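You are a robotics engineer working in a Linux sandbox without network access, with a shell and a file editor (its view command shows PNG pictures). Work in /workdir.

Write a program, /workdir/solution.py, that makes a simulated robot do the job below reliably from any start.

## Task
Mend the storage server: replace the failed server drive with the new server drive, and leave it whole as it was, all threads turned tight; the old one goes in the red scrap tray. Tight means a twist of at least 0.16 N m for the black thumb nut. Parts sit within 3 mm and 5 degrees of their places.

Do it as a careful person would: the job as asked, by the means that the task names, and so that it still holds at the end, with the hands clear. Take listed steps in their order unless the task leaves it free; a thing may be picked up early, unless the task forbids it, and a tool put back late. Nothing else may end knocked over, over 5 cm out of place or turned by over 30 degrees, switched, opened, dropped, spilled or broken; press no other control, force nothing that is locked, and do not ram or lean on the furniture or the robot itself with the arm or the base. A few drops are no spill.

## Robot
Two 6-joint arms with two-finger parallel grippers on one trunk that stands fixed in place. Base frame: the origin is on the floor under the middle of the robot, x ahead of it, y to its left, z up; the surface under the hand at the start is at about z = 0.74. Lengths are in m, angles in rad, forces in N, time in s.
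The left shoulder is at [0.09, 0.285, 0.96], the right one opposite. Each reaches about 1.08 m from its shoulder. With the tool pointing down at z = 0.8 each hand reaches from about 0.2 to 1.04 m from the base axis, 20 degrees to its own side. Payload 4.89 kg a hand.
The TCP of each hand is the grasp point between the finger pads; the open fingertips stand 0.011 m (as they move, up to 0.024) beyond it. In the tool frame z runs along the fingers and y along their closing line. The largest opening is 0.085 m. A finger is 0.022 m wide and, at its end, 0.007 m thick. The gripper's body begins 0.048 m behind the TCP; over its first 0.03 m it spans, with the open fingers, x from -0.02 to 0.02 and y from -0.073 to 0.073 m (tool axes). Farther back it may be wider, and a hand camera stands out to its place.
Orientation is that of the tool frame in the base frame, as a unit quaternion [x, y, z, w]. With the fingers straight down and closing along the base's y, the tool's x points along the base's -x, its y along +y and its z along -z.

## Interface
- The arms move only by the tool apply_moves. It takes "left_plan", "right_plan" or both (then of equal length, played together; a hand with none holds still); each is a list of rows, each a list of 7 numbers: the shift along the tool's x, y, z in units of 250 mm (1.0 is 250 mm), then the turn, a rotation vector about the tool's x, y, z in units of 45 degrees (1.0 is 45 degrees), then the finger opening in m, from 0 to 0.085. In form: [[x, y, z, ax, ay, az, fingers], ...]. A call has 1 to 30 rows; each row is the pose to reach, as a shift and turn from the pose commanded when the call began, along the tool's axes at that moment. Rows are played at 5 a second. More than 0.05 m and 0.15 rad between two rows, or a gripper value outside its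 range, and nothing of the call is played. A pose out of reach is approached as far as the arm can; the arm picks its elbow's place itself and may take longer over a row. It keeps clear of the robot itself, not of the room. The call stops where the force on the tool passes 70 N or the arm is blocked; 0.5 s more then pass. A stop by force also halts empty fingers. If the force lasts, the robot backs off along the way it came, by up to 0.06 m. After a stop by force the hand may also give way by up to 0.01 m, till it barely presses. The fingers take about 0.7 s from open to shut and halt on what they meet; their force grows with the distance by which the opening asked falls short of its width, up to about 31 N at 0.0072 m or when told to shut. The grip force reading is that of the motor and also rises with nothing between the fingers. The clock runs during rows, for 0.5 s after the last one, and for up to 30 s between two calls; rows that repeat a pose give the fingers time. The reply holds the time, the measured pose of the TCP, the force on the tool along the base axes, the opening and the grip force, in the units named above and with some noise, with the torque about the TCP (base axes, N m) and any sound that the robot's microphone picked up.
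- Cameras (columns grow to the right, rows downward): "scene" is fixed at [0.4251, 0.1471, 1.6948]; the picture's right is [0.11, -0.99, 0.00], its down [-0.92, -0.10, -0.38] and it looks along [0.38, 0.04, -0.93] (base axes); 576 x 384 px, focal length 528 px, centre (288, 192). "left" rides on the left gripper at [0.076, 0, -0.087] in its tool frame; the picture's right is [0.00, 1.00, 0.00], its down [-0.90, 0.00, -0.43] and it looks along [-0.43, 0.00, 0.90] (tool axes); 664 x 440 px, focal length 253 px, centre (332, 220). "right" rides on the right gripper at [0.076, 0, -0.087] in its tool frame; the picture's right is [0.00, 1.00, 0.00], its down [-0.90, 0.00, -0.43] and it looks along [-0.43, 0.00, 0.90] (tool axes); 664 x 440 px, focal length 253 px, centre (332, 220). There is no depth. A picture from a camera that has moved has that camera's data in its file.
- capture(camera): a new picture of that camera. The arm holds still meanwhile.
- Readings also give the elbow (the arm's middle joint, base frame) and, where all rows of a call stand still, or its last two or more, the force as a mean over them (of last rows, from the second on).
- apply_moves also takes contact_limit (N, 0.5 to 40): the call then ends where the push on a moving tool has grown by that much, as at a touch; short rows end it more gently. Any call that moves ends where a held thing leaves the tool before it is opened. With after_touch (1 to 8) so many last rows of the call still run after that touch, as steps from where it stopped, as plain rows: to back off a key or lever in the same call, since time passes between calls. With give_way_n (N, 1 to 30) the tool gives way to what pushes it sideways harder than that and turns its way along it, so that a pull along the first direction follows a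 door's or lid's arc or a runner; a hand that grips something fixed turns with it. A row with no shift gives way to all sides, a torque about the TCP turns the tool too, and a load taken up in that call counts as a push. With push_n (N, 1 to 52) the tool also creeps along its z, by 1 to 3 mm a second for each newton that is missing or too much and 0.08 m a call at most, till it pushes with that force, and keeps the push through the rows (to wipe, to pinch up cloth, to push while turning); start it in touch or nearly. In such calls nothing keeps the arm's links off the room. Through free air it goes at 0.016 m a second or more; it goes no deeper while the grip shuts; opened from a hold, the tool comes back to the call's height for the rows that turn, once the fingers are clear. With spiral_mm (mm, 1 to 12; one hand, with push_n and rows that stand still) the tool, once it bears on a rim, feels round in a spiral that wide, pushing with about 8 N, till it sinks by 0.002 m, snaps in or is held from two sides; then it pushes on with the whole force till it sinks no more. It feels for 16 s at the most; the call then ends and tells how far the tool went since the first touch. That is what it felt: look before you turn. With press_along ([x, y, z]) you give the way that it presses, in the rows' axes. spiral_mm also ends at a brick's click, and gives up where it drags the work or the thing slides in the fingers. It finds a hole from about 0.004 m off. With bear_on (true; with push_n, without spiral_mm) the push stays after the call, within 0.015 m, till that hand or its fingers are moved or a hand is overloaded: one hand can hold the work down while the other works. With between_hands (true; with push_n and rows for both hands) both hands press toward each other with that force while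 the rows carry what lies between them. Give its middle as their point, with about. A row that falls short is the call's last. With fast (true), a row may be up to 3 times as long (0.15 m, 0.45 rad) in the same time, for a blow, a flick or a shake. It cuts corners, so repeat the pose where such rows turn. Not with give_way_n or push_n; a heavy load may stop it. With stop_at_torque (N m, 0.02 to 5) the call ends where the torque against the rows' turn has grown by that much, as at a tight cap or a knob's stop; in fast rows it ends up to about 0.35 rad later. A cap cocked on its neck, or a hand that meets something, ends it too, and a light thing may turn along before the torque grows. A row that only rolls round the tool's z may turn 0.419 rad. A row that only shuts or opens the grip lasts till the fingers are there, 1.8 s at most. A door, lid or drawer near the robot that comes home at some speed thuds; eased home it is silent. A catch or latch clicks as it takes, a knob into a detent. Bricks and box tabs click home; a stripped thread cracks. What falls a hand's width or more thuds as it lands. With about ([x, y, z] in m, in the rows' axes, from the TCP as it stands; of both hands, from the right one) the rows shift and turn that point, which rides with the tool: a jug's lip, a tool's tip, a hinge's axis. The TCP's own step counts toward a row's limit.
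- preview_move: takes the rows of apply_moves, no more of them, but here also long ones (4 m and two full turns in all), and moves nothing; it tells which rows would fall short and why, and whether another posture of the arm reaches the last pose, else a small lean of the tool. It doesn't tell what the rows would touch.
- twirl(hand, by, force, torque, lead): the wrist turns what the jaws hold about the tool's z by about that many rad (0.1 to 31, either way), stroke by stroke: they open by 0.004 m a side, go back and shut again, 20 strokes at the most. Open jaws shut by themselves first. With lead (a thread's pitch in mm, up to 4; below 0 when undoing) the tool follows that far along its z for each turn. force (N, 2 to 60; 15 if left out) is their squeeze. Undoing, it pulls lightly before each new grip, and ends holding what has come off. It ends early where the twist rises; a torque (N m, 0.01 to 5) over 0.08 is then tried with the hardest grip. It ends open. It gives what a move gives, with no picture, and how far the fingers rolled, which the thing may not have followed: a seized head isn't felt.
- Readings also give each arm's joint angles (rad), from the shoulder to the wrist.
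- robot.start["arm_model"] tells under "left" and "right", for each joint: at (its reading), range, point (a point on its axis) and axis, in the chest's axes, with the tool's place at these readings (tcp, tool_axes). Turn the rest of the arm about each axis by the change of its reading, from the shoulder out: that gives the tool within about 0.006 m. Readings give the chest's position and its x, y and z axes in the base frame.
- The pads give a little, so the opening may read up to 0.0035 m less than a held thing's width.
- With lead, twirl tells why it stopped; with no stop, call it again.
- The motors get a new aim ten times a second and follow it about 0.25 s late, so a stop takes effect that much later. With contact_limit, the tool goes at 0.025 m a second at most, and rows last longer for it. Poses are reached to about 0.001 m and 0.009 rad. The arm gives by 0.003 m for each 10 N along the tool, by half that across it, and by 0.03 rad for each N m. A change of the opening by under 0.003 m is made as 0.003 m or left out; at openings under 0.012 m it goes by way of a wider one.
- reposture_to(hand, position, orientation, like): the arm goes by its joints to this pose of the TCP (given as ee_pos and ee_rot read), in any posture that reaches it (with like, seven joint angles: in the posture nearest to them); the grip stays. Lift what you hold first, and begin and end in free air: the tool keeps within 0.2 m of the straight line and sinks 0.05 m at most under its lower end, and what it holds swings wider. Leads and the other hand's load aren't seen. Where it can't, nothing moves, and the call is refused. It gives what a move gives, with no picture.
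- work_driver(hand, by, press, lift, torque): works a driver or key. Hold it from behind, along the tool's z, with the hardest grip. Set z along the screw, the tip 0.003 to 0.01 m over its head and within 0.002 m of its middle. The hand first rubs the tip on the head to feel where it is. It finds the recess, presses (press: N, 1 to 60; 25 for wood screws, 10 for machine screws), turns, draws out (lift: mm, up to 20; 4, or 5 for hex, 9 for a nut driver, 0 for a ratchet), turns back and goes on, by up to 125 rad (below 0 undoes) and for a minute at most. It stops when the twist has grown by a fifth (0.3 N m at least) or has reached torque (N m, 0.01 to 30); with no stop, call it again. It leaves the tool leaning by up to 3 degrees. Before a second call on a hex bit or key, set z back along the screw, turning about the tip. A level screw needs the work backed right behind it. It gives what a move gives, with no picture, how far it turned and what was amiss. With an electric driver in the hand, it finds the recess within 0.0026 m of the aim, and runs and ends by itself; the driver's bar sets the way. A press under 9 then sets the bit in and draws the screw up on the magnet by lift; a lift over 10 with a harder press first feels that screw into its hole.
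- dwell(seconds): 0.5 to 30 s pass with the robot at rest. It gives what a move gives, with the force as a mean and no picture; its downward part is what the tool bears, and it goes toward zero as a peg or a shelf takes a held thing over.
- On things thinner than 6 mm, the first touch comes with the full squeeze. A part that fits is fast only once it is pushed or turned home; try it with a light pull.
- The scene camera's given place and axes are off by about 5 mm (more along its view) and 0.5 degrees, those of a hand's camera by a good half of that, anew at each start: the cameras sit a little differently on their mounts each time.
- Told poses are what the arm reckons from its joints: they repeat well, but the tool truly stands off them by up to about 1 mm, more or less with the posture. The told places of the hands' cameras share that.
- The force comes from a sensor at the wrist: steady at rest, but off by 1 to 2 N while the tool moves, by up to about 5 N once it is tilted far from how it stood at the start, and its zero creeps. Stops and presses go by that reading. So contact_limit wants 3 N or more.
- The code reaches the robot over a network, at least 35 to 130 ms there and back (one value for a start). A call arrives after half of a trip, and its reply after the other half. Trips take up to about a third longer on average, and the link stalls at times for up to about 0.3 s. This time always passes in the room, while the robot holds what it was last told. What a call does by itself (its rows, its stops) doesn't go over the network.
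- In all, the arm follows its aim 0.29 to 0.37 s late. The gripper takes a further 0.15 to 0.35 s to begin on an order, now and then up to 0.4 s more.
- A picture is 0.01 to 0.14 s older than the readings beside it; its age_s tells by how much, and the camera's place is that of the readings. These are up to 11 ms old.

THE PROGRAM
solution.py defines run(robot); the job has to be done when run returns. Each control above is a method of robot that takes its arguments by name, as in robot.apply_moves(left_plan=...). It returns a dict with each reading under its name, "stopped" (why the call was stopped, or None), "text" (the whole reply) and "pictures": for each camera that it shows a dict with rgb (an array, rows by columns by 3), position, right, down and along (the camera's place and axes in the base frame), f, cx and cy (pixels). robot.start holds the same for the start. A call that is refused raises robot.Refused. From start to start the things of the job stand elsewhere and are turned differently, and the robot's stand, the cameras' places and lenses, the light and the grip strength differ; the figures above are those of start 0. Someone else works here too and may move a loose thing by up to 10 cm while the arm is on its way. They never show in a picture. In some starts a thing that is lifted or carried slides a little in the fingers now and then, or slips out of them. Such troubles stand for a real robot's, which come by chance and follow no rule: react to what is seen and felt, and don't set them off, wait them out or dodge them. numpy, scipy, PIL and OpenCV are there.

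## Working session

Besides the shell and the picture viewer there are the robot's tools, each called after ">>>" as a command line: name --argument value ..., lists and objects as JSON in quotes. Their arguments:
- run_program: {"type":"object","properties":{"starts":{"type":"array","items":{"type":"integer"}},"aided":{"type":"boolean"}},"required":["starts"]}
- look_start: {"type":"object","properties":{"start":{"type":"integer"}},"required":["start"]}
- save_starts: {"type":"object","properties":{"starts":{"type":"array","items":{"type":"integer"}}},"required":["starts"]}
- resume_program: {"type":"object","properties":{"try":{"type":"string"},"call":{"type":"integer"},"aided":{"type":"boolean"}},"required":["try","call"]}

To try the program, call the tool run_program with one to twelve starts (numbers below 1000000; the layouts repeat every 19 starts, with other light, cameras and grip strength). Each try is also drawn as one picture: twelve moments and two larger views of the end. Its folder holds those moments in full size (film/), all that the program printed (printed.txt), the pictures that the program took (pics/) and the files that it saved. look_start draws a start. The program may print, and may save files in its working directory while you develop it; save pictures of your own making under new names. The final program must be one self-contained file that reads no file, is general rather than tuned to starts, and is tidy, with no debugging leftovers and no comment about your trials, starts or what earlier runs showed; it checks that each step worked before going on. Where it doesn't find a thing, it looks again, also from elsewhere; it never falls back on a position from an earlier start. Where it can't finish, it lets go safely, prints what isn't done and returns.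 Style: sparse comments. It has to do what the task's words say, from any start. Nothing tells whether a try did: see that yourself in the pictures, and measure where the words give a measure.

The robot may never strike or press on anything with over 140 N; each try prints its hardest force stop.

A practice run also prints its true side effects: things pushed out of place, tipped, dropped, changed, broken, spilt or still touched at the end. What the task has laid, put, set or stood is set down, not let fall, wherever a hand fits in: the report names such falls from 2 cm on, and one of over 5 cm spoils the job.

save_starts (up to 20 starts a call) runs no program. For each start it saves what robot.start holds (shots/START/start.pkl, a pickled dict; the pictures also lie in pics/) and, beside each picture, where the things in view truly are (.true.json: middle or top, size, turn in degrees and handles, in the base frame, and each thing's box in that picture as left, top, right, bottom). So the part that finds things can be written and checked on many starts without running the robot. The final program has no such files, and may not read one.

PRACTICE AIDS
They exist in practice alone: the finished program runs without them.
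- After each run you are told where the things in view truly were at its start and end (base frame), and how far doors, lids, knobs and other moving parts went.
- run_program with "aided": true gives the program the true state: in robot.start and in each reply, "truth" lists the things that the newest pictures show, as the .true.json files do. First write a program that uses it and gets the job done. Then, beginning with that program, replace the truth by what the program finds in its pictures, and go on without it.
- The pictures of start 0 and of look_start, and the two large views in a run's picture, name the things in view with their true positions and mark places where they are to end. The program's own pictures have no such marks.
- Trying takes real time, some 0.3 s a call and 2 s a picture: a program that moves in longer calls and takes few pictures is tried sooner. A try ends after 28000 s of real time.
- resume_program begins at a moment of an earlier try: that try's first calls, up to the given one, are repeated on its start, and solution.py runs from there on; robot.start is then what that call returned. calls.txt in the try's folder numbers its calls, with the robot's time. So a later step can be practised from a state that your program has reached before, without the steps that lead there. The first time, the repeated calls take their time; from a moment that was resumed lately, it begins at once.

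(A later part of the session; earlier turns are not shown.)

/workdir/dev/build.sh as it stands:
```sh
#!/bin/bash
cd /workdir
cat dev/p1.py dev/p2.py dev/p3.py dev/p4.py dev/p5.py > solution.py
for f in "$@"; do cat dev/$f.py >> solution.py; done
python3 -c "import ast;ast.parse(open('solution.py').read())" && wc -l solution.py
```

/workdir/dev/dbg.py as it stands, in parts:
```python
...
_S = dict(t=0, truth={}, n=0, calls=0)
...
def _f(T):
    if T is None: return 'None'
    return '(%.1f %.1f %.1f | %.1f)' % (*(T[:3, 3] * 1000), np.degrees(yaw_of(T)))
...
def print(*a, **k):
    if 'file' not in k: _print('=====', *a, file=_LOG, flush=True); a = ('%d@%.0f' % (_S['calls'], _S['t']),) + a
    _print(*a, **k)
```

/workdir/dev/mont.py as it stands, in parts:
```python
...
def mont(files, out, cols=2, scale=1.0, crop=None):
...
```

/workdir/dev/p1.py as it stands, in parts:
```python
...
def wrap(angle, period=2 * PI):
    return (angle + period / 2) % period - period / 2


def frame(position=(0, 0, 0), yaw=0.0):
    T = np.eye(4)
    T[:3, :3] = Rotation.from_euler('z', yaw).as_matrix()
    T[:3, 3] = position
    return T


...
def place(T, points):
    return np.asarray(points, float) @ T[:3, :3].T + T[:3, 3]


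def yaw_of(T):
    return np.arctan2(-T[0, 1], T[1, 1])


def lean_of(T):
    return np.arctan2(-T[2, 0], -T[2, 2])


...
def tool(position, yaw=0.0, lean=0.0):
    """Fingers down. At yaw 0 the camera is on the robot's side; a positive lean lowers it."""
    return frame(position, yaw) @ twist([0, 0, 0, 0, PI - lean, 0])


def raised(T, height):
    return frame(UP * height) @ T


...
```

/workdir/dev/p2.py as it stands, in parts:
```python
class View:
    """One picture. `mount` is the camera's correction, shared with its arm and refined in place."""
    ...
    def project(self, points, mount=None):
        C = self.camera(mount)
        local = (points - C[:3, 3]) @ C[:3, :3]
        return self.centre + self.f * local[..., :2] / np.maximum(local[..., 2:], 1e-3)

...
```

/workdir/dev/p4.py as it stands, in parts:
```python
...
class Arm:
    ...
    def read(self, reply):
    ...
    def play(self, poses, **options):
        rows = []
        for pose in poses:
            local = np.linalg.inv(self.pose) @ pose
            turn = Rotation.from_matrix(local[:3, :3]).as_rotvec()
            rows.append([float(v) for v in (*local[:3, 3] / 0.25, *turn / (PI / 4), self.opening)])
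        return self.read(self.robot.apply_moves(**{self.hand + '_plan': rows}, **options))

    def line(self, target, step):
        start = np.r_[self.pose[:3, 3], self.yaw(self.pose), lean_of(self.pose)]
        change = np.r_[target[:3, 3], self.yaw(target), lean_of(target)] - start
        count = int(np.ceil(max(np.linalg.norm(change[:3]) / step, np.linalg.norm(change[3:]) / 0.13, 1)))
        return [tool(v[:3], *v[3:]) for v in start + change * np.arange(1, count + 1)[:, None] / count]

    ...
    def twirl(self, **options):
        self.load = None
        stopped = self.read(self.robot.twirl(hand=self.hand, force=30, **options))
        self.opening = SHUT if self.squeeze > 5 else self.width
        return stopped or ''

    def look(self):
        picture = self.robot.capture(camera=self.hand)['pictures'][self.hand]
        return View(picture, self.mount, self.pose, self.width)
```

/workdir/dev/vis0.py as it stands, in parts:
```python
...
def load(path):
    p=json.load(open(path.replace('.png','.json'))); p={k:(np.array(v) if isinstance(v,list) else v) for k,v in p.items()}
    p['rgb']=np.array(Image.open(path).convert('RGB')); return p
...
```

View /workdir/tmp/a.png

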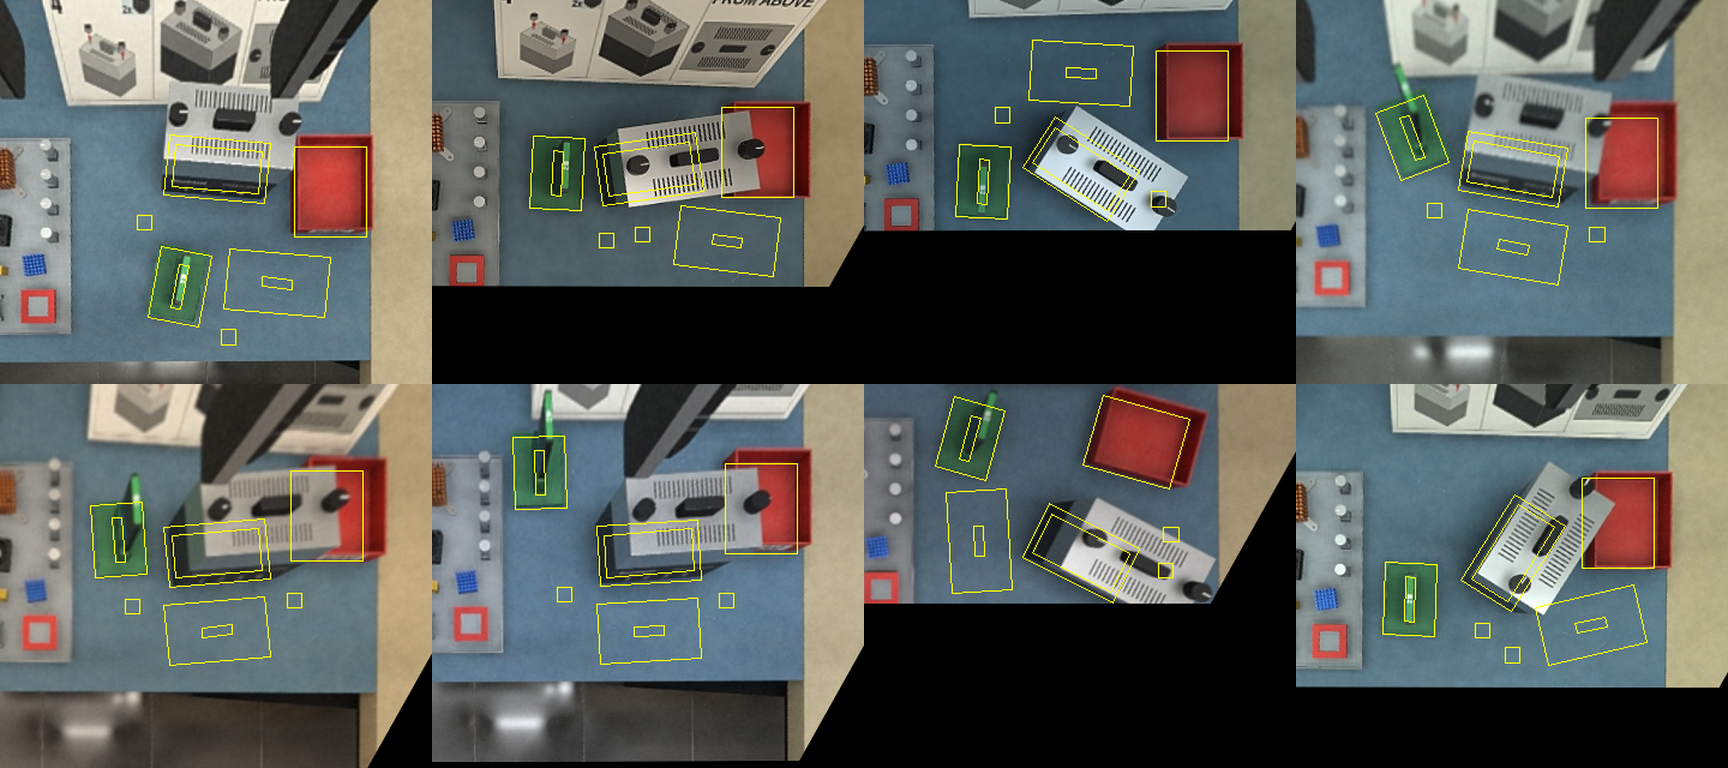

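>>> run_program --starts '[0,9,12]' --aided true

```text
start 0: the program ran to its end; ended at 70 s after 37 calls; force stops 1, the hardest at 70 N; side effects: none; picture: runs/011_start0/film.png
truly, at the start (base frame, m): storage server middle [0.828, 0.116, 0.804], turned -95.0 degrees; server hood middle [0.828, 0.116, 0.844], turned -95.0 degrees; server drive middle [0.632, 0.178, 0.794], turned -101.0 degrees; black thumb nut middle [0.834, 0.186, 0.867], turned -95.0 degrees; black thumb nut middle [0.822, 0.047, 0.867], turned -95.0 degrees; red scrap tray top [0.79, -0.073, 0.744], turned -90.0 degrees; tall thumb nut middle [0.708, 0.383, 0.763], turned 90.0 degrees; tall thumb nut middle [0.753, 0.383, 0.763], turned 90.0 degrees; blue heat sink middle [0.662, 0.413, 0.752], turned -82.0 degrees; gold heat sink middle [0.654, 0.487, 0.756], turned -94.0 degrees; socket frame middle [0.594, 0.407, 0.751], turned -90.0 degrees; processor middle [0.592, 0.489, 0.755], turned 0.0 degrees; cooler fan middle [0.72, 0.479, 0.751], turned -95.0 degrees; cooler tray middle [0.71, 0.443, 0.748], turned -90.0 degrees; tall thumb nut middle [0.798, 0.383, 0.763], turned 90.0 degrees; tall thumb nut middle [0.843, 0.383, 0.763], turned 90.0 degrees
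truly, at the end (base frame, m): storage server middle [0.83, 0.118, 0.804], turned -94.0 degrees; server hood middle [0.83, 0.118, 0.844], turned -94.0 degrees; server drive middle [0.632, 0.178, 0.794], turned -101.0 degrees; black thumb nut middle [0.834, 0.188, 0.867], turned -141.0 degrees; black thumb nut middle [0.826, 0.048, 0.867], turned -94.0 degrees; red scrap tray top [0.79, -0.073, 0.744], turned -90.0 degrees; server leaflet middle [1.027, 0.15, 0.873], turned -89.0 degrees; tall thumb nut middle [0.843, 0.383, 0.763], turned 90.0 degrees; tall thumb nut middle [0.798, 0.383, 0.763], turned 90.0 degrees; tall thumb nut middle [0.753, 0.383, 0.763], turned 90.0 degrees; drive holder middle [0.632, 0.178, 0.757], turned -101.0 degrees; tall thumb nut middle [0.708, 0.383, 0.763], turned 90.0 degrees; red scrap tray middle [0.79, -0.073, 0.754], turned -90.0 degrees; blue heat sink middle [0.662, 0.413, 0.752], turned -82.0 degrees; copper heat sink middle [0.816, 0.475, 0.76], turned -87.0 degrees; cooler tray middle [0.71, 0.443, 0.748], turned -90.0 degrees
truly, parts that move: brown carton left bottom flap turns from 90 (shut) to 0 (open) degrees: 0 at the start, 0 to 0 on the way, 0 at the end; brown carton front bottom flap turns from 90 (shut) to 0 (open) degrees: 0 at the start, 0 to 0 on the way, 0 at the end; brown carton left wall turns from 90 (shut) to 0 (open) degrees: 2 at the start, 2 to 2 on the way, 2 at the end
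2@0 finding the parts
6@4 checking the left camera
17@24 checking the right camera
28@47 finding free bench
32@53 taking off a nut
39@70 NOT DONE taking off a nut the nut is still on its thread

start 9: the program ran to its end; ended at 647 s after 146 calls; force stops 0; side effects: ss drive2 is still touched; picture: runs/011_start9/film.png
truly, at the start (base frame, m): storage server middle [0.816, -0.036, 0.804], turned -86.0 degrees; server hood middle [0.816, -0.036, 0.844], turned -86.0 degrees; server drive middle [0.95, 0.146, 0.794], turned -88.0 degrees; black thumb nut middle [0.812, 0.034, 0.867], turned -86.0 degrees; black thumb nut middle [0.821, -0.106, 0.867], turned -86.0 degrees; red scrap tray top [0.89, -0.223, 0.744], turned -90.0 degrees; socket frame middle [0.694, 0.257, 0.751], turned -90.0 degrees; processor middle [0.692, 0.339, 0.755], turned 0.0 degrees
truly, at the end (base frame, m): storage server middle [0.816, -0.036, 0.804], turned -86.0 degrees; server hood middle [0.686, -0.034, 0.774], turned -86.0 degrees; server drive middle [0.813, 0.009, 0.8], turned -86.0 degrees; server drive middle [0.815, -0.021, 0.8], turned -86.0 degrees; server drive middle [0.789, -0.024, 0.957], turned -90.0 degrees; server drive middle [0.819, -0.081, 0.8], turned -86.0 degrees; black thumb nut middle [0.746, 0.104, 0.749], turned -104.0 degrees; black thumb nut middle [0.737, -0.167, 0.749], turned -76.0 degrees; failed server drive middle [0.883, -0.223, 0.749], turned 175.0 degrees; red scrap tray top [0.893, -0.223, 0.744], turned -90.0 degrees; red scrap tray middle [0.893, -0.223, 0.754], turned -90.0 degrees; drive holder middle [0.95, 0.146, 0.757], turned -88.0 degrees; tall thumb nut middle [0.808, 0.233, 0.763], turned 90.0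 degrees; tall thumb nut middle [0.853, 0.233, 0.763], turned 90.0 degrees; tall thumb nut middle [0.898, 0.233, 0.763], turned 90.0 degrees; server leaflet middle [1.129, -0.055, 0.873], turned -90.0 degrees
2@0 finding the parts
10@8 checking the left camera
21@27 checking the right camera
32@49 finding free bench
36@55 taking off a nut
54@280 taking off a nut
72@507 taking off the hood
92@549 finding the failed drive
95@553 scrapping the failed drive
116@602 fitting the new drive
148@646 NOT DONE fitting the new drive it does not keep still

start 12: the program ran to its end; ended at 616 s after 136 calls; force stops 0; side effects: ss drive2 is still touched; picture: runs/011_start12/film.png
truly, at the start (base frame, m): storage server middle [0.55, -0.074, 0.804], turned -117.0 degrees; server hood middle [0.55, -0.074, 0.844], turned -117.0 degrees; server drive middle [0.741, 0.111, 0.794], turned -105.0 degrees; black thumb nut middle [0.583, -0.012, 0.867], turned -117.0 degrees; black thumb nut middle [0.518, -0.137, 0.867], turned -117.0 degrees; red scrap tray top [0.735, -0.166, 0.744], turned -16.0 degrees; tall thumb nut middle [0.608, 0.233, 0.763], turned 90.0 degrees; tall thumb nut middle [0.653, 0.233, 0.763], turned 90.0 degrees; tall thumb nut middle [0.698, 0.233, 0.763], turned 90.0 degrees; blue heat sink middle [0.562, 0.263, 0.752], turned -82.0 degrees; tall thumb nut middle [0.743, 0.233, 0.763], turned 90.0 degrees; cooler tray middle [0.61, 0.293, 0.748], turned -90.0 degrees; socket frame middle [0.494, 0.257, 0.751], turned -90.0 degrees; cooler fan middle [0.62, 0.329, 0.751], turned -95.0 degrees; gold heat sink middle [0.554, 0.337, 0.756], turned -94.0 degrees; copper heat sink middle [0.716, 0.325, 0.76], turned -87.0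 degrees
truly, at the end (base frame, m): storage server middle [0.55, -0.074, 0.804], turned -118.0 degrees; server hood middle [0.52, 0.096, 0.774], turned -163.0 degrees; server drive middle [0.571, -0.035, 0.8], turned -118.0 degrees; server drive middle [0.557, -0.061, 0.8], turned -118.0 degrees; server drive middle [0.54, -0.074, 0.958], turned -90.0 degrees; server drive middle [0.53, -0.114, 0.8], turned -118.0 degrees; black thumb nut middle [0.461, -0.024, 0.749], turned 63.0 degrees; black thumb nut middle [0.46, -0.184, 0.749], turned -83.0 degrees; failed server drive middle [0.732, -0.174, 0.749], turned 79.0 degrees; red scrap tray top [0.736, -0.165, 0.744], turned -16.0 degrees; red scrap tray middle [0.736, -0.165, 0.754], turned -16.0 degrees; charger box middle [0.508, -0.514, 0.757], turned -2.0 degrees; drive holder middle [0.741, 0.11, 0.757], turned -105.0 degrees; mouse box middle [0.508, -0.609, 0.758], turned 3.0 degrees; memory box middle [0.618, -0.529, 0.75], turned -87.0 degrees; tall thumb nut middle [0.608, 0.233, 0.763], turned 90.0 degrees
2@0 finding the parts
6@4 checking the left camera
17@24 checking the right camera
28@45 finding free bench
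32@50 taking off a nut
49@260 taking off a nut
64@479 taking off the hood
83@520 finding the failed drive
86@523 scrapping the failed drive
107@573 fitting the new drive
138@616 NOT DONE fitting the new drive it does not keep still
```

```bash
cd /workdir && cut -c1-260 runs/011_start0/log.txt | tail -16; echo; grep -v LOOK runs/011_start9/log.txt | cut -c1-220 | sed -n '38,150p'
```

```text
  28   47       calibrate (828.8 115.6 858.0 | -5.0) [-0.1 -0.6  7.3  2.7 -3.1  3. ]
===== finding free bench
  29   51 r move<travel<survey (599.6 -199.5 1150.8 | -0.1) ln 0 F [-0.7 -0.7 -0.2] w 85.3 g 0
  30   53 l move<travel<survey (600.9 200.7 1149.4 | 0.2) ln -0 F [-0.3 -0.7 -0.2] w 85.3 g 0
  31   53    LOOK v013 storage_server(828 116 804|-5) hood(828 116 844|-5) drive(632 178 794|-11) nut(834 186 867|-5) nut(822 47 867|-5)
  32   53    LOOK v014 storage_server(828 116 804|-5) hood(828 116 844|-5) drive(632 178 794|-11) nut(834 186 867|-5) nut(822 47 867|-5)
===== taking off a nut
  33   57 r move<travel<park (450.5 -469.7 1099.1 | -0.1) ln -0 F [-0.5 -0.8 -0.5] w 85.3 g 0
  34   60 l move<travel<sight (834.4 186.3 930.4 | 0.2) ln 0 F [ 0.2 -0.3 -0.4] w 40.0 g 0
  35   60    LOOK v015 storage_server(828 116 804|-5) hood(828 116 844|-5) drive(632 178 794|-11) nut(834 186 867|-5) nut(822 47 867|-5) leaflet(1027 150 873|1)
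  35   60       see_hood (828.4 115.6 858.0 | -4.9) 
  36   63 l move<lower<approach (834.7 184.8 884.4 | -0.3) ln 0 F [-0.7 -0.2  0.2] w 40.0 g 0
  37   67 l twirl<nut_off<run (834.5 187.3 883.9 | 4.4) ln 0 F [-1.4  3.5 -0.1] w 23.8 g 31 stops so far: 1, the hardest at 70 N stopped: the force on the tool passed its limit at 70 N (the readings are from after the stop); the commanded pose is now the measu
  38   68 l move<nut_off<run (834.4 187.5 883.8 | 4.4) ln 0 F [-2.6  2.1  0.2] w 23.8 g 31 stops so far: 1, the hardest at 70 N touch
  39   70 l jaws<nut_off<run (834.7 185.7 883.8 | 3.9) ln 0 F [-0.8  0.5 -0.4] w 39.6 g 0 stops so far: 1, the hardest at 70 N
===== NOT DONE taking off a nut the nut is still on its thread

  37   59 r move<travel<park (448.3 -469.0 1100.2 | -0.2) ln -0 F [-0.3 -0.4 -0.3] w 85.2 g 0
  38   61 l move<travel<sight (811.9 35.1 928.4 | 0.5) ln -0 F [ 0.1 -0.4 -0.2] w 39.6 g 0
  39   61       see_hood (817.2 -36.1 858.2 | 3.6) 
  40   63 l move<approach<nut_off (812.4 34.1 919.7 | -0.1) ln 0 F [-0.2 -0.8 -0.4] w 39.6 g 0
  41   65 l move<lower<approach (812.9 33.4 883.2 | -0.1) ln -0 F [ 0.1 -0.4 -0.4] w 39.6 g 0
  42  131 l twirl<nut_off<run (812.4 33.1 886.3 | 129.1) ln -0 F [-1.  -0.7 -1. ] w 35.6 g 0 fingers rolled: -14.835 strokes: 6
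  43  207 l twirl<nut_off<run (811.9 33.5 887.7 | 129.1) ln -1 F [-0.4 -0.3 -0.8] w 36.0 g 0 fingers rolled: -15.708 strokes: 6
  44  253 l twirl<nut_off<run (811.9 33.7 895.0 | 129.1) ln -0 F [-0.5 -0.4 -1.2] w 23.2 g 36 fingers rolled: -9.425 strokes: 4 stopped: it has come off its thread and is still held
  45  255 l move<nut_off<run (811.9 33.6 909.8 | 129.1) ln -0 F [-0.8 -0.6 -1. ] w 23.2 g 37
  46  256 l move<rise<travel (811.7 33.6 930.1 | 129.1) ln -0 F [-0.4 -0.3 -1.3] w 23.2 g 36
  47  261 l move<travel<set_down (746.5 104.4 930.0 | -28.7) ln -0 F [ 0.   0.1 -1.5] w 23.2 g 37
  48  263 l move<travel<set_down (745.8 103.0 929.7 | -28.6) ln 0 F [-0.4 -0.5 -1.3] w 23.2 g 36
  49  268 l move<lower<set_down (746.1 104.1 843.8 | -28.6) ln 0 F [-0.9  0.1 -0.6] w 23.2 g 37
  50  272 l move<lower<set_down (746.4 104.1 781.0 | -28.6) ln -0 F [-0.4 -0.5 -0.7] w 23.2 g 37
  51  275 l move<touch<set_down (746.7 103.9 766.6 | -28.6) ln -0 F [-0.6  0.1  0.1] w 23.2 g 37 touch
  52  276 l jaws<set_down<nut_off (746.7 103.9 766.6 | -28.6) ln -0 F [-0.3 -0.1 -0.4] w 40.0 g 0
  53  279 l move<rise<nut_off (746.1 104.0 900.3 | -28.6) ln -0 F [-0.6 -0.7 -0.9] w 40.0 g 0
  54  280 l move<rise<nut_off (746.0 104.3 929.6 | -28.6) ln -0 F [-0.9 -0.2 -1.3] w 40.0 g 0
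===== taking off a nut
  55  284 l move<travel<park (450.2 470.3 1099.1 | -0.1) ln 0 F [-1.2 -0.1 -0.7] w 40.0 g 0
  56  288 r move<travel<sight (821.6 -106.4 929.7 | 0.2) ln -0 F [-0.   0.   0.2] w 40.4 g 0
  57  288       see_hood (816.7 -35.2 858.2 | 3.9) 
  58  289 r move<approach<nut_off (821.8 -105.2 919.4 | 0.2) ln -0 F [-0.2 -0.2  0.2] w 40.4 g 0
  59  291 r move<lower<approach (821.7 -105.1 884.4 | 0.2) ln 0 F [-0.3 -0.2  0.2] w 40.4 g 0
  60  358 r twirl<nut_off<run (820.7 -105.6 885.2 | 160.0) ln 1 F [-0.3  0.  -0.3] w 35.6 g 0 fingers rolled: -15.359 strokes: 6
  61  421 r twirl<nut_off<run (821.2 -105.5 887.3 | 159.8) ln 1 F [-0.4  0.1  0. ] w 35.2 g 0 fingers rolled: -12.566 strokes: 5
  62  480 r twirl<nut_off<run (820.8 -105.2 893.9 | 159.5) ln 0 F [-0.3 -0.3 -0.7] w 23.2 g 36 fingers rolled: -12.566 strokes: 5 stopped: it has come off its thread and is still held
  63  482 r move<nut_off<run (820.5 -105.5 908.8 | 159.5) ln 0 F [-0.5 -0.3 -0.9] w 23.2 g 37
  64  484 r move<rise<travel (820.5 -105.0 930.5 | 159.5) ln -0 F [-0.3  0.1 -0.3] w 23.2 g 37
  65  489 r move<travel<set_down (736.8 -166.4 929.5 | 0.1) ln 0 F [-0.3  0.  -0.2] w 23.2 g 37
  66  490 r move<travel<set_down (736.7 -166.6 929.7 | -0.3) ln -0 F [-0.2  0.1  0. ] w 23.2 g 37
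  67  495 r move<lower<set_down (736.5 -166.1 844.1 | 0.1) ln 0 F [-0.5 -0.5  0. ] w 23.2 g 37
  68  498 r move<lower<set_down (736.5 -166.1 781.3 | 0.1) ln 0 F [-0.6 -0.6  0.2] w 23.2 g 36
  69  502 r move<touch<set_down (737.1 -166.2 765.6 | 0.1) ln 0 F [-0.7 -0.2  0.5] w 23.2 g 37 touch
  70  503 r jaws<set_down<nut_off (737.1 -166.2 765.6 | -0.3) ln 0 F [-0.4 -0.2  0.1] w 40.0 g 0
  71  506 r move<rise<nut_off (736.2 -166.1 899.7 | -0.3) ln 0 F [-0.5 -0.2 -0.7] w 40.0 g 0
  72  507 r move<rise<nut_off (736.7 -166.0 930.8 | -0.3) ln -0 F [-0.4 -0.3 -0.7] w 40.0 g 0
===== taking off the hood
  73  510 r move<travel<survey (599.9 -199.6 1149.6 | 0.1) ln 0 F [-0.8 -0.2  0.1] w 40.0 g 0
  74  512 l move<travel<survey (599.9 199.2 1150.2 | -0.1) ln 0 F [-0.3 -0.6 -1. ] w 40.0 g 0
  77  516 l move<travel<park (448.8 469.9 1099.8 | -0.1) ln -0 F [-0.5  0.3 -1.1] w 40.0 g 0
  78  519 r move<travel<sight (815.3 -33.4 929.8 | -85.7) ln 0 F [ 0.2 -0.1 -0.2] w 40.0 g 0
  79  519       see_hood (816.5 -35.6 858.2 | 3.8) 
  80  521 r move<approach<hood_off (816.5 -35.7 920.2 | -86.2) ln 0 F [-0.4 -0.3 -0.2] w 40.0 g 0
  81  523 r move<lower<approach (816.2 -35.7 885.5 | -86.2) ln -0 F [-0.4 -0.2  0.4] w 40.0 g 0
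  82  525 r jaws<grasp<hood_off (816.2 -35.8 885.5 | -86.2) ln -0 F [-0.5 -0.1  0.5] w 16.0 g 37
  83  528 r move<hood_off<run (816.8 -36.0 905.2 | -86.2) ln -0 F [-0.1 -0.2 -2.6] w 16.0 g 37
  84  529 r move<rise<travel (816.3 -36.1 938.2 | -86.2) ln -0 F [-0.2  0.  -2.7] w 16.0 g 37
  85  531 r move<rise<travel (816.3 -35.9 967.6 | -86.2) ln -0 F [-0.4  0.3 -1.8] w 16.0 g 36
  86  533 r move<travel<set_down (684.6 -32.8 967.8 | -86.3) ln -0 F [-0.7 -0.4 -2.3] w 16.0 g 37
  87  538 r move<lower<set_down (685.6 -33.6 881.9 | -86.3) ln -1 F [-0.5 -0.1 -2.1] w 16.0 g 36
  88  541 r move<lower<set_down (684.9 -34.2 830.0 | -85.8) ln -0 F [-0.5 -0.3 -1.9] w 16.0 g 37
  89  544 r move<touch<set_down (685.4 -34.1 815.6 | -86.4) ln -1 F [-0.7  0.1 -1.9] w 16.0 g 37 touch
  90  546 r jaws<set_down<hood_off (685.4 -34.1 815.7 | -86.4) ln -1 F [-0.7 -0.  -0.3] w 40.4 g 0
  91  548 r move<rise<hood_off (685.1 -33.9 899.9 | -86.4) ln -1 F [-0.5 -0.5 -0.1] w 40.4 g 0
  92  549 r move<rise<hood_off (685.0 -33.3 930.0 | -86.4) ln -1 F [-0.5 -0.3 -0.4] w 40.4 g 0
===== finding the failed drive
  93  553 r move<travel<sight (816.5 -35.6 930.2 | 4.0) ln 12 F [-0.6 -0.3 -0.3] w 40.4 g 0
  94  553       see_case (816.7 -35.8 858.2 | 3.8) 
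===== scrapping the failed drive
  96  556 r move<travel<sight (817.5 -50.5 930.0 | -86.2) ln 0 F [-0.5 -0.3 -0.2] w 85.2 g 0
  97  556       see_case (816.2 -35.5 858.2 | 3.8) 
  98  560 r move<lower<approach (817.8 -50.6 881.4 | -86.2) ln 0 F [-0.4 -0.4  0.4] w 85.2 g 0
  99  561 r move<approach<drive_out (817.6 -50.6 881.6 | -86.2) ln -0 F [-0.4 -0.6  0.1] w 85.2 g 0
 100  561       see_case (816.4 -35.9 858.2 | 3.8) 
 101  563 r move<lower<approach (817.1 -50.4 846.1 | -86.2) ln -0 F [-0.4  0.   0.1] w 85.2 g 0
 102  566 r jaws<grasp<drive_out (817.1 -50.4 846.3 | -86.2) ln -0 F [2.  0.9 0.3] w 70.0 g 36
 103  569 r move<drive_out<run (817.1 -50.7 857.6 | -86.2) ln -0 F [-0.6  0.  -1.5] w 70.0 g 37 heard: pop
 104  572 r move<drive_out<run (817.0 -50.6 922.7 | -86.2) ln -0 F [-0.6 -0.3 -1.7] w 70.0 g 37
 105  573 r move<rise<travel (817.0 -50.7 938.2 | -86.2) ln -0 F [-0.3 -0.1 -1.4] w 70.0 g 36
 106  574 r move<rise<travel (817.4 -50.6 968.0 | -86.2) ln -0 F [-0.6 -0.1 -1. ] w 70.0 g 37
 107  578 r move<travel<sight (916.1 -222.4 968.5 | -0.0) ln 0 F [-0.5 -0.5 -1.1] w 70.0 g 37
 108  578       see_tray (889.9 -222.4 768.2 | -0.1) 
 109  580 r move<travel<drive_out (890.8 -222.2 968.3 | -0.1) ln 28 F [-0.  -0.5 -1.2] w 70.0 g 36
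 110  585 r move<lower<drive_out (891.4 -222.5 882.4 | 0.1) ln 29 F [-0.3 -0.5 -1.1] w 70.0 g 36
 111  587 r move<lower<drive_out (891.0 -222.8 850.7 | -0.1) ln 29 F [-0.6 -0.6 -1.2] w 70.0 g 37
 112  591 r move<touch<drive_out (890.7 -221.9 829.8 | -0.1) ln 29 F [-0.5 -0.3  0. ] w 70.0 g 36 touch
 113  596 r drive_out<run<<module> (846.4 -222.5 770.9 | 0.1) ln 29 F [-1.9 -0.5  3.4] w 70.0 g 37
 114  598 r jaws<drive_out<run (846.1 -222.5 770.7 | 0.1) ln 29 F [ 0.1 -0.4 -0.2] w 80.0 g 0
 115  600 r move<rise<drive_out (848.5 -222.7 897.7 | -0.4) ln 29 F [-0.5 -0.5 -0.5] w 80.0 g 0
 116  602 r move<rise<drive_out (848.6 -223.0 929.9 | -0.4) ln 28 F [-0.1 -0.4 -0.7] w 80.0 g 0
===== fitting the new drive
 117  606 r move<travel<park (451.1 -469.9 1102.0 | 0.3) ln -0 F [-1.2 -0.3 -0.3] w 80.0 g 0
 118  610 l move<travel<sight (952.1 147.4 930.1 | 4.1) ln 12 F [-0.5 -0.5  0.3] w 30.4 g 0
 119  610       see_spare (950.9 146.3 844.2 | 1.7) 
 120  613 l move<lower<approach (950.0 146.2 881.0 | 1.7) ln 12 F [-0.9 -0.3  0.6] w 30.0 g 0
 121  614 l move<approach<drive_in (950.1 146.2 881.2 | 1.7) ln 12 F [-0.9 -0.3  0.1] w 30.0 g 0
 122  614       see_spare (951.1 145.7 844.2 | 1.6) 
 123  616 l move<approach<drive_in (951.7 145.8 881.2 | 1.6) ln 11 F [-1.2  0.2  0.1] w 30.0 g 0
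 124  618 l move<lower<approach (951.0 145.5 846.1 | 1.7) ln 12 F [-1.   0.4  0.3] w 30.0 g 0
 125  620 l jaws<grasp<drive_in (951.0 145.5 846.2 | 1.7) ln 12 F [-0.8  0.5  0.2] w 9.6 g 37
 126  622 l move<drive_in<run (951.2 145.5 896.1 | 1.7) ln 12 F [-1.3 -0.2 -1. ] w 9.6 g 37
 127  624 l move<rise<travel (951.2 145.5 938.4 | 1.7) ln 12 F [-0.8 -0.7 -2.1] w 9.6 g 37
 128  625 l move<rise<travel (948.1 146.3 967.5 | 1.7) ln 12 F [-0.9 -0.8 -1.1] w 9.6 g 36
 129  628 l move<travel<sight (706.5 -57.1 968.2 | 3.8) ln 12 F [-0.9 -0.4 -1.3] w 9.6 g 37
 130  628       see_case None 
 131  630 l move<travel<look_around (801.2 -26.3 1008.2 | -0.3) ln 0 F [-0.8  0.3 -1. ] w 9.6 g 37
 132  630       see_case (817.4 -35.5 858.2 | 3.8) 
 133  632 l move<travel<sight (708.3 -58.5 967.7 | 4.3) ln 11 F [-1.1 -0.3 -1.5] w 9.6 g 36
 134  632       see_case None 
 135  634 l move<travel<look_around (799.5 -25.1 1008.2 | -0.1) ln 0 F [-1.1  0.4 -1.5] w 9.6 g 37
 136  634       see_case (817.1 -35.7 858.2 | 3.7) 
 137  636 l move<travel<sight (708.0 -57.9 967.9 | 3.8) ln 11 F [-0.5 -0.3 -1.3] w 9.6 g 37
 138  636       see_case None 
 139  638 l move<travel<look_around (801.7 -26.3 1008.4 | -0.1) ln 0 F [-0.6  0.8 -1.3] w 9.6 g 37
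 140  638       see_case (817.2 -35.9 858.2 | 3.8) 
 141  640 l move<travel<sight (708.3 -58.8 967.8 | 3.9) ln 11 F [-1.1 -0.3 -0.9] w 9.6 g 37
 142  640       see_case None 
 143  642 l move<travel<look_around (799.2 -24.5 1008.3 | 0.0) ln 0 F [-0.9  0.6 -1. ] w 9.6 g 37
 144  642       see_case (817.1 -35.9 858.2 | 3.8) 
 145  644 l move<travel<sight (707.9 -59.3 967.9 | 3.9) ln 11 F [-0.7  0.  -1.4] w 9.6 g 37
 146  644       see_case None 
 147  646 l move<travel<look_around (799.4 -24.5 1008.8 | -0.0) ln -0 F [-1.   0.7 -1.2] w 9.6 g 36
```

```bash
cd /workdir && tail -5 runs/011_start0/calls.txt | cut -c1-400; tail -4 runs/011_start0/log.txt | head -1; ls runs/011_start0 runs/011_start0/film | head -50 | tr '\n' ' '; cat > dev/v.py <<'E'
import pickle,sys,time,glob
exec(''.join(open(f'/workdir/dev/p{i}.py').read() for i in (1,2,3,4,5)))
sys.path.insert(0,'/workdir/dev'); from mont import mont
np.set_printoptions(precision=2,suppress=True,linewidth=170)
def V(run,n):
    d=pickle.load(open(glob.glob(f'/workdir/runs/{run}/v{n:03d}.pkl')[0],'rb')); pic=dict(d['pic']); pic['rgb']=cv2.imdecode(pic['rgb'],1)
    v=View(pic,d['mount'],d['pose'],d['w']); v.truth=d['truth']; v.d=d; return v
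def overlay(v,models=(),z=2,gain=1.0):
    im=v.rgb*gain; im[v.clear<0.5]=im[v.clear<0.5]*0.7+[0,0,70]
    im=cv2.resize(np.clip(im,0,255).astype(np.uint8),None,fx=z,fy=z,interpolation=cv2.INTER_CUBIC)
    for E,T in models:
        for u in v.project(place(T,[e[0] for e in E])): cv2.circle(im,tuple(int(a) for a in np.round((u+0.5)*z-0.5)),1,(255,255,0),-1)
    return im
def f(T): return None if T is None else '(%.1f %.1f %.1f | %.1f)' % (*(T[:3, 3] * 1000), np.degrees(yaw_of(T)))
if __name__=='__main__' and len(sys.argv)>2:
    ims=[]
    for a in sys.argv[3:]:
        run,ns=a.split(':')
        ims+=[V(run,int(n)).rgb.astype(np.uint8) for n in ns.split(',')]
    mont(ims,'/workdir/tmp/a.png',int(sys.argv[1]),float(sys.argv[2]))
E
grep -n "^ 130" runs/011_start9/log.txt | cut -c1-200;  tail -8 runs/011_start12/log.txt | cut -c1-100
```

```text
33 60.2 s capture
34 63.3 s apply_moves
35 66.8 s twirl
36 68.1 s apply_moves
37 69.7 s apply_moves
  37   67 l twirl<nut_off<run (834.5 187.3 883.9 | 4.4) ln 0 F [-1.4  3.5 -0.1] w 23.8 g 31 stops so far: 1, the hardest at 70 N stopped: the force on the tool passed its limit at 70 N (the readings are from after the stop); the commanded pose is now the measured one fingers rolled: 0.0 strokes: 1
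runs/011_start0: calls.txt film film.png log.txt pics printed.txt solution.py v001.pkl v002.pkl v003.pkl v004.pkl v005.pkl v006.pkl v007.pkl v008.pkl v009.pkl v010.pkl v011.pkl v012.pkl v013.pkl v014.pkl v015.pkl  runs/011_start0/film: 00_0s.png 01_8s.png 02_14s.png 03_21s.png 04_28s.png 05_36s.png 06_43s.png 07_51s.png 08_57s.png 09_63s.png 10_70s.png 11_70s.png 161: 130  628    LOOK v029 storage_server(816 -36 804|4) hood(686 -34 774|4) drive(707 -57 916|4 tilt 2) nut(746 104 749|-14) nut(737 -167 749|14) failed_drive(883 -223 749|265 tilt 90)
162: 130  628       see_case None 
 134  612       see_case (549.6 -74.5 857.7 | -27.4) 
 135  614 l move<travel<sight (444.9 -37.9 968.2 | -26.8) ln 12 F [-1.5  0.3 -1. ] w 9.6 g 32
 136  614    LOOK v035 storage_server(550 -74 804|-28) hood(520 96 774|-73) drive(445 -38 917|-27) n
 136  614       see_case None 
 137  616 l move<travel<look_around (549.3 -74.3 1008.4 | 0.0) ln 0 F [-0.5 -0.6 -0.4] w 9.6 g 32
 138  616    LOOK v036 storage_server(550 -74 804|-28) hood(520 96 774|-73) drive(540 -74 958|0 tilt
 138  616       see_case (549.6 -74.6 857.7 | -27.4) 
===== NOT DONE fitting the new drive it does not keep still
```

View /workdir/runs/011_start0/film.png

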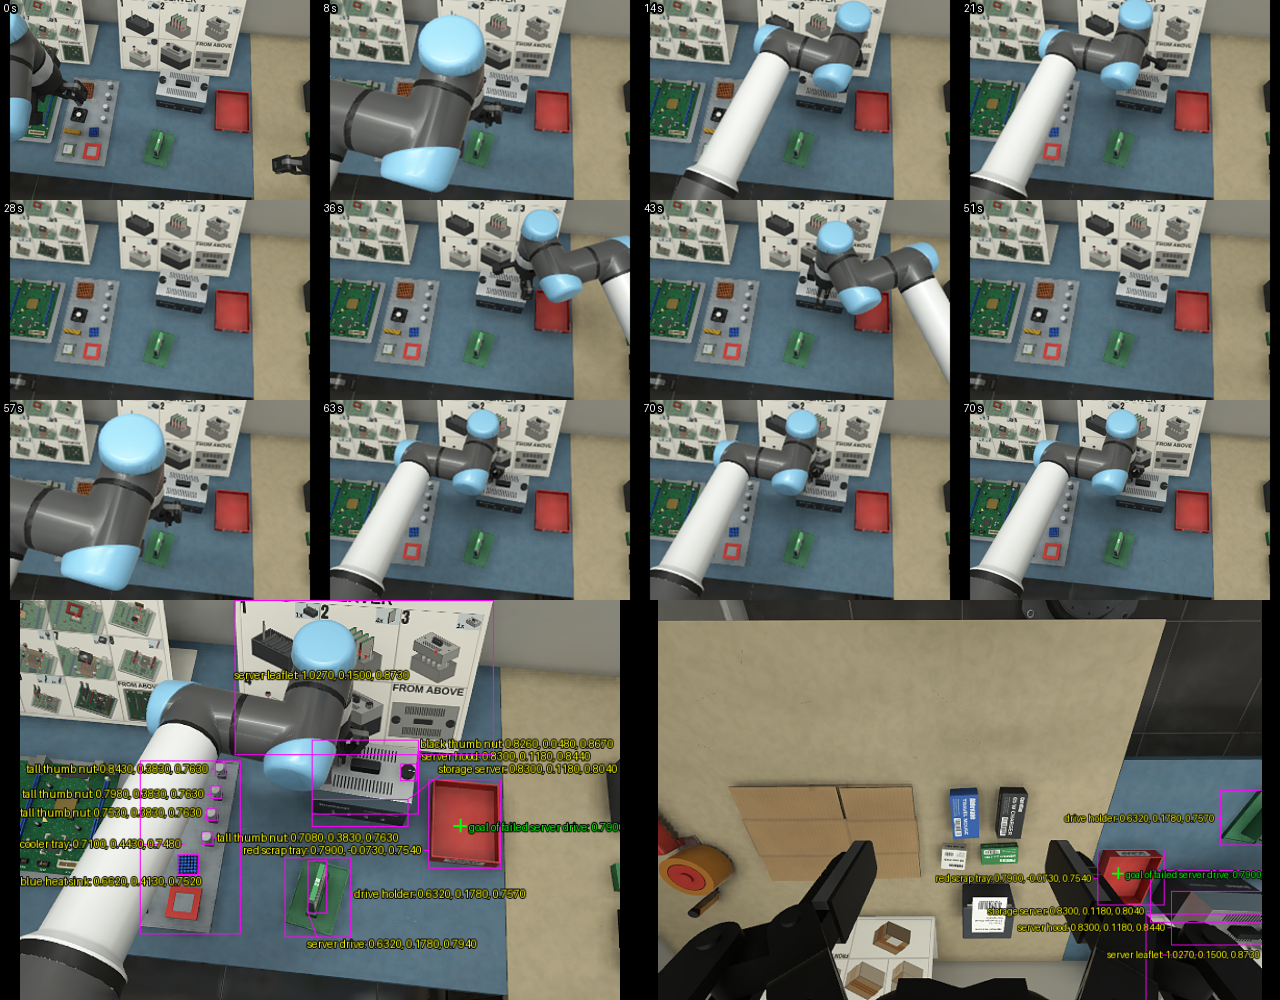

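```bash
cd /workdir && cat > dev/x.py <<'E'

def run(robot):
    a = Arm(robot, 'left'); a.opening = 0.04
    def nut(tag):
        a.look(); print(tag, _f(a.pose), a.force, a.width, a.squeeze, [(t['centre'], t['yaw']) for t in _S['truth'] if 'black' in t['name'] and t['centre'][1] > 0.15])
    nut('start')
    a.twirl(by=-1, lead=-0.8); nut('twirl')
    a.twirl(by=-1, lead=-0.8); nut('twirl')
E
dev/build.sh dbg x; python3 dev/v.py 2 1 011_start9:29,30 011_start12:35,36
```

```text
1101 solution.py
```

>>> resume_program --try "011_start0" --call 34 --aided true

```text
start 0: the program ran to its end; ended at 77 s after 5 calls; force stops 0; side effects: none; picture: runs/012_start0/film.png
truly, at the start (base frame, m): storage server middle [0.828, 0.116, 0.804], turned -95.0 degrees; server hood middle [0.828, 0.116, 0.844], turned -95.0 degrees; server drive middle [0.632, 0.178, 0.794], turned -101.0 degrees; black thumb nut middle [0.834, 0.186, 0.867], turned -95.0 degrees; black thumb nut middle [0.822, 0.047, 0.867], turned -95.0 degrees; red scrap tray top [0.79, -0.073, 0.744], turned -90.0 degrees; tall thumb nut middle [0.708, 0.383, 0.763], turned 90.0 degrees; tall thumb nut middle [0.753, 0.383, 0.763], turned 90.0 degrees; blue heat sink middle [0.662, 0.413, 0.752], turned -82.0 degrees; gold heat sink middle [0.654, 0.487, 0.756], turned -94.0 degrees; socket frame middle [0.594, 0.407, 0.751], turned -90.0 degrees; processor middle [0.592, 0.489, 0.755], turned 0.0 degrees; cooler fan middle [0.72, 0.479, 0.751], turned -95.0 degrees; cooler tray middle [0.71, 0.443, 0.748], turned -90.0 degrees; tall thumb nut middle [0.798, 0.383, 0.763], turned 90.0 degrees; tall thumb nut middle [0.843, 0.383, 0.763], turned 90.0 degrees
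truly, at the end (base frame, m): storage server middle [0.828, 0.116, 0.804], turned -95.0 degrees; server hood middle [0.828, 0.116, 0.844], turned -95.0 degrees; server drive middle [0.632, 0.178, 0.794], turned -101.0 degrees; black thumb nut middle [0.834, 0.186, 0.867], turned 19.0 degrees; black thumb nut middle [0.822, 0.047, 0.867], turned -95.0 degrees; red scrap tray top [0.79, -0.073, 0.744], turned -90.0 degrees; server leaflet middle [1.027, 0.15, 0.873], turned -89.0 degrees; tall thumb nut middle [0.843, 0.383, 0.763], turned 90.0 degrees; tall thumb nut middle [0.798, 0.383, 0.763], turned 90.0 degrees; tall thumb nut middle [0.753, 0.383, 0.763], turned 90.0 degrees; drive holder middle [0.632, 0.178, 0.757], turned -101.0 degrees; tall thumb nut middle [0.708, 0.383, 0.763], turned 90.0 degrees; red scrap tray middle [0.79, -0.073, 0.754], turned -90.0 degrees; blue heat sink middle [0.662, 0.413, 0.752], turned -82.0 degrees; copper heat sink middle [0.816, 0.475, 0.76], turned -87.0 degrees; cooler tray middle [0.71, 0.443, 0.748], turned -90.0 degrees
truly, parts that move: brown carton left bottom flap turns from 90 (shut) to 0 (open) degrees: 0 at the start, 0 to 0 on the way, 0 at the end; brown carton front bottom flap turns from 90 (shut) to 0 (open) degrees: 0 at the start, 0 to 0 on the way, 0 at the end; brown carton left wall turns from 90 (shut) to 0 (open) degrees: 2 at the start, 2 to 2 on the way, 2 at the end
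2@63 start (834.7 184.9 884.5 | -0.2) [-0.7 -0.2  0.2] 0.04 0.1 [([0.834, 0.186, 0.867], -95.0)]
4@70 twirl (834.5 186.4 884.4 | 56.8) [-0.3 -0.6 -0.2] 0.0356 0.0 [([0.834, 0.186, 0.867], -38.0)]
6@77 twirl (835.0 186.6 884.5 | 114.4) [-1.3 -0.2 -0.5] 0.0356 0.2 [([0.834, 0.186, 0.867], 19.0)]
```

View /workdir/tmp/a.png

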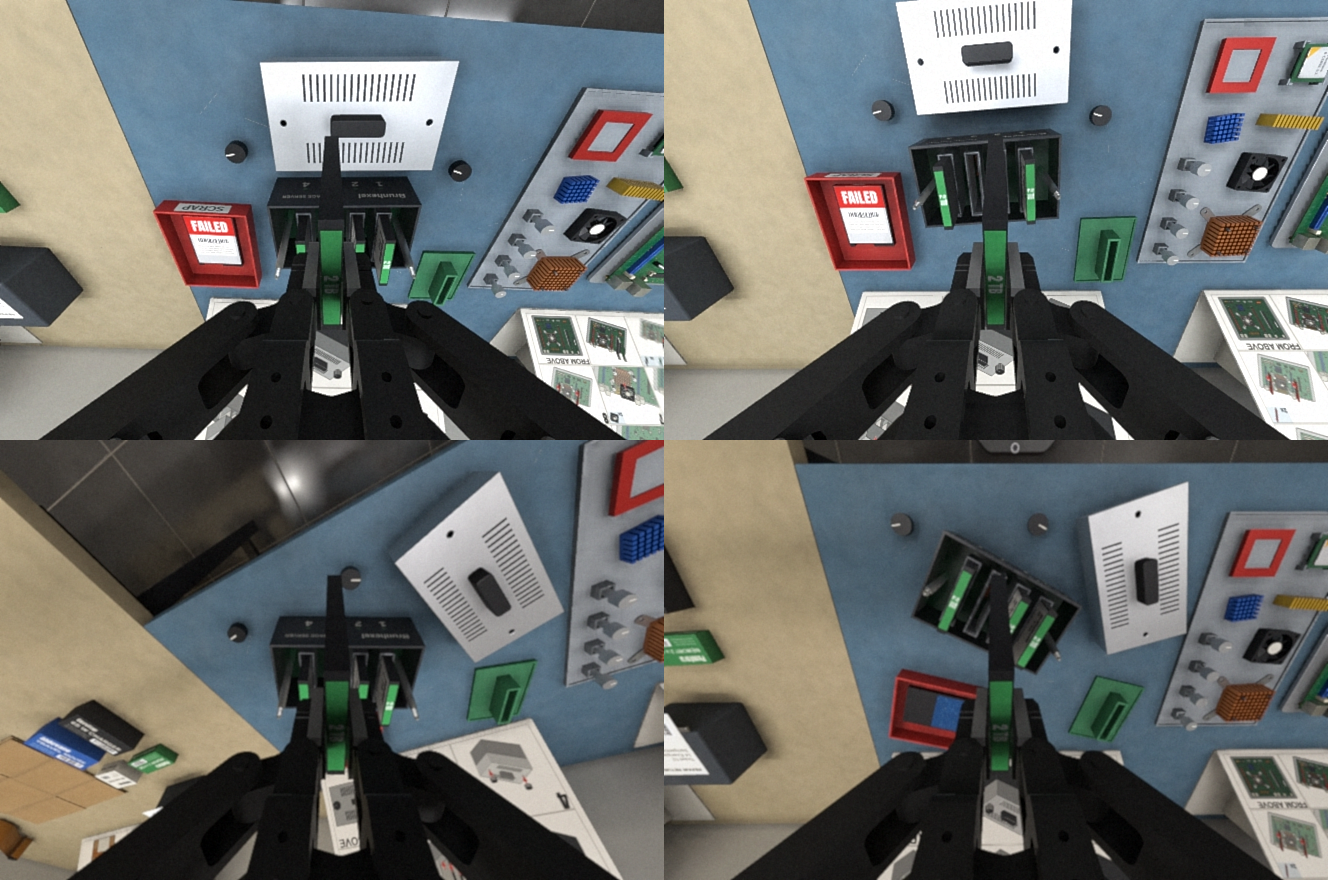

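```bash
cd /workdir && cat > dev/x.py <<'E'

def run(robot):
    a = Arm(robot, 'left'); a.opening = 0.04
    def nut(tag):
        a.look(); print(tag, _f(a.pose), a.force, a.width, a.squeeze, [(t['centre'], t['yaw']) for t in _S['truth'] if 'black' in t['name'] and t['centre'][1] > 0.15])
    print(a.twirl(by=-31, lead=-0.8)); nut('twirl')
E
dev/build.sh dbg x
```

```text
1099 solution.py
```

>>> resume_program --try "011_start0" --call 34 --aided true

```text
start 0: the program ran to its end; ended at 139 s after 2 calls; force stops 0; side effects: none; picture: runs/013_start0/film.png
truly, at the start (base frame, m): storage server middle [0.828, 0.116, 0.804], turned -95.0 degrees; server hood middle [0.828, 0.116, 0.844], turned -95.0 degrees; server drive middle [0.632, 0.178, 0.794], turned -101.0 degrees; black thumb nut middle [0.834, 0.186, 0.867], turned -95.0 degrees; black thumb nut middle [0.822, 0.047, 0.867], turned -95.0 degrees; red scrap tray top [0.79, -0.073, 0.744], turned -90.0 degrees; tall thumb nut middle [0.708, 0.383, 0.763], turned 90.0 degrees; tall thumb nut middle [0.753, 0.383, 0.763], turned 90.0 degrees; blue heat sink middle [0.662, 0.413, 0.752], turned -82.0 degrees; gold heat sink middle [0.654, 0.487, 0.756], turned -94.0 degrees; socket frame middle [0.594, 0.407, 0.751], turned -90.0 degrees; processor middle [0.592, 0.489, 0.755], turned 0.0 degrees; cooler fan middle [0.72, 0.479, 0.751], turned -95.0 degrees; cooler tray middle [0.71, 0.443, 0.748], turned -90.0 degrees; tall thumb nut middle [0.798, 0.383, 0.763], turned 90.0 degrees; tall thumb nut middle [0.843, 0.383, 0.763], turned 90.0 degrees
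truly, at the end (base frame, m): storage server middle [0.828, 0.116, 0.804], turned -95.0 degrees; server hood middle [0.828, 0.116, 0.844], turned -95.0 degrees; server drive middle [0.632, 0.178, 0.794], turned -101.0 degrees; black thumb nut middle [0.834, 0.186, 0.869], turned 44.0 degrees; black thumb nut middle [0.822, 0.047, 0.867], turned -95.0 degrees; red scrap tray top [0.79, -0.073, 0.744], turned -90.0 degrees; server leaflet middle [1.027, 0.15, 0.873], turned -89.0 degrees; tall thumb nut middle [0.843, 0.383, 0.763], turned 90.0 degrees; tall thumb nut middle [0.798, 0.383, 0.763], turned 90.0 degrees; tall thumb nut middle [0.753, 0.383, 0.763], turned 90.0 degrees; drive holder middle [0.632, 0.178, 0.757], turned -101.0 degrees; tall thumb nut middle [0.708, 0.383, 0.763], turned 90.0 degrees; red scrap tray middle [0.79, -0.073, 0.754], turned -90.0 degrees; blue heat sink middle [0.662, 0.413, 0.752], turned -82.0 degrees; copper heat sink middle [0.816, 0.475, 0.76], turned -87.0 degrees; cooler tray middle [0.71, 0.443, 0.748], turned -90.0 degrees
2@138 
3@138 twirl (833.9 186.0 886.6 | 139.6) [-0.3 -0.  -1. ] 0.0356 0.0 [([0.834, 0.186, 0.869], 44.0)]
```

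```bash
cd /workdir && cat > dev/x.py <<'E'

def run(robot):
    a = Arm(robot, 'left'); a.opening = 0.04
    rng = np.random.default_rng(0)
    cmd = a.pose.copy()
    def go(target, step, hold, **kw):
        nonlocal cmd
        a.pose = cmd
        a.play(a.line(target, step) + [target] * hold, **kw); cmd = target
        return '%5.1f %5.1f %5.1f |%4.1f %4.1f;' % (*(a.pose[:3, 3] - cmd[:3, 3]) * 1000, np.degrees(wrap(yaw_of(a.pose) - yaw_of(cmd))), np.degrees(lean_of(a.pose) - lean_of(cmd)))
    for k in range(5):
        T = tool(np.r_[0.75, 0.15, 0.99] + rng.uniform(-0.05, 0.05, 3) * (1, 1, 0.2), rng.uniform(-1, 1))
        print(go(T, 0.04, 2), go(T, 0.04, 0), 'down', go(raised(T, -0.03), 0.004, 0, contact_limit=5), go(raised(T, -0.03), 0.004, 0), 'x+1', go(frame((0.001, 0, -0.03)) @ T, 0.004, 2), 'y+1', go(frame((0.001, 0.001, -0.03)) @ T, 0.004, 2))
E
dev/build.sh dbg x
```

```text
1106 solution.py
```

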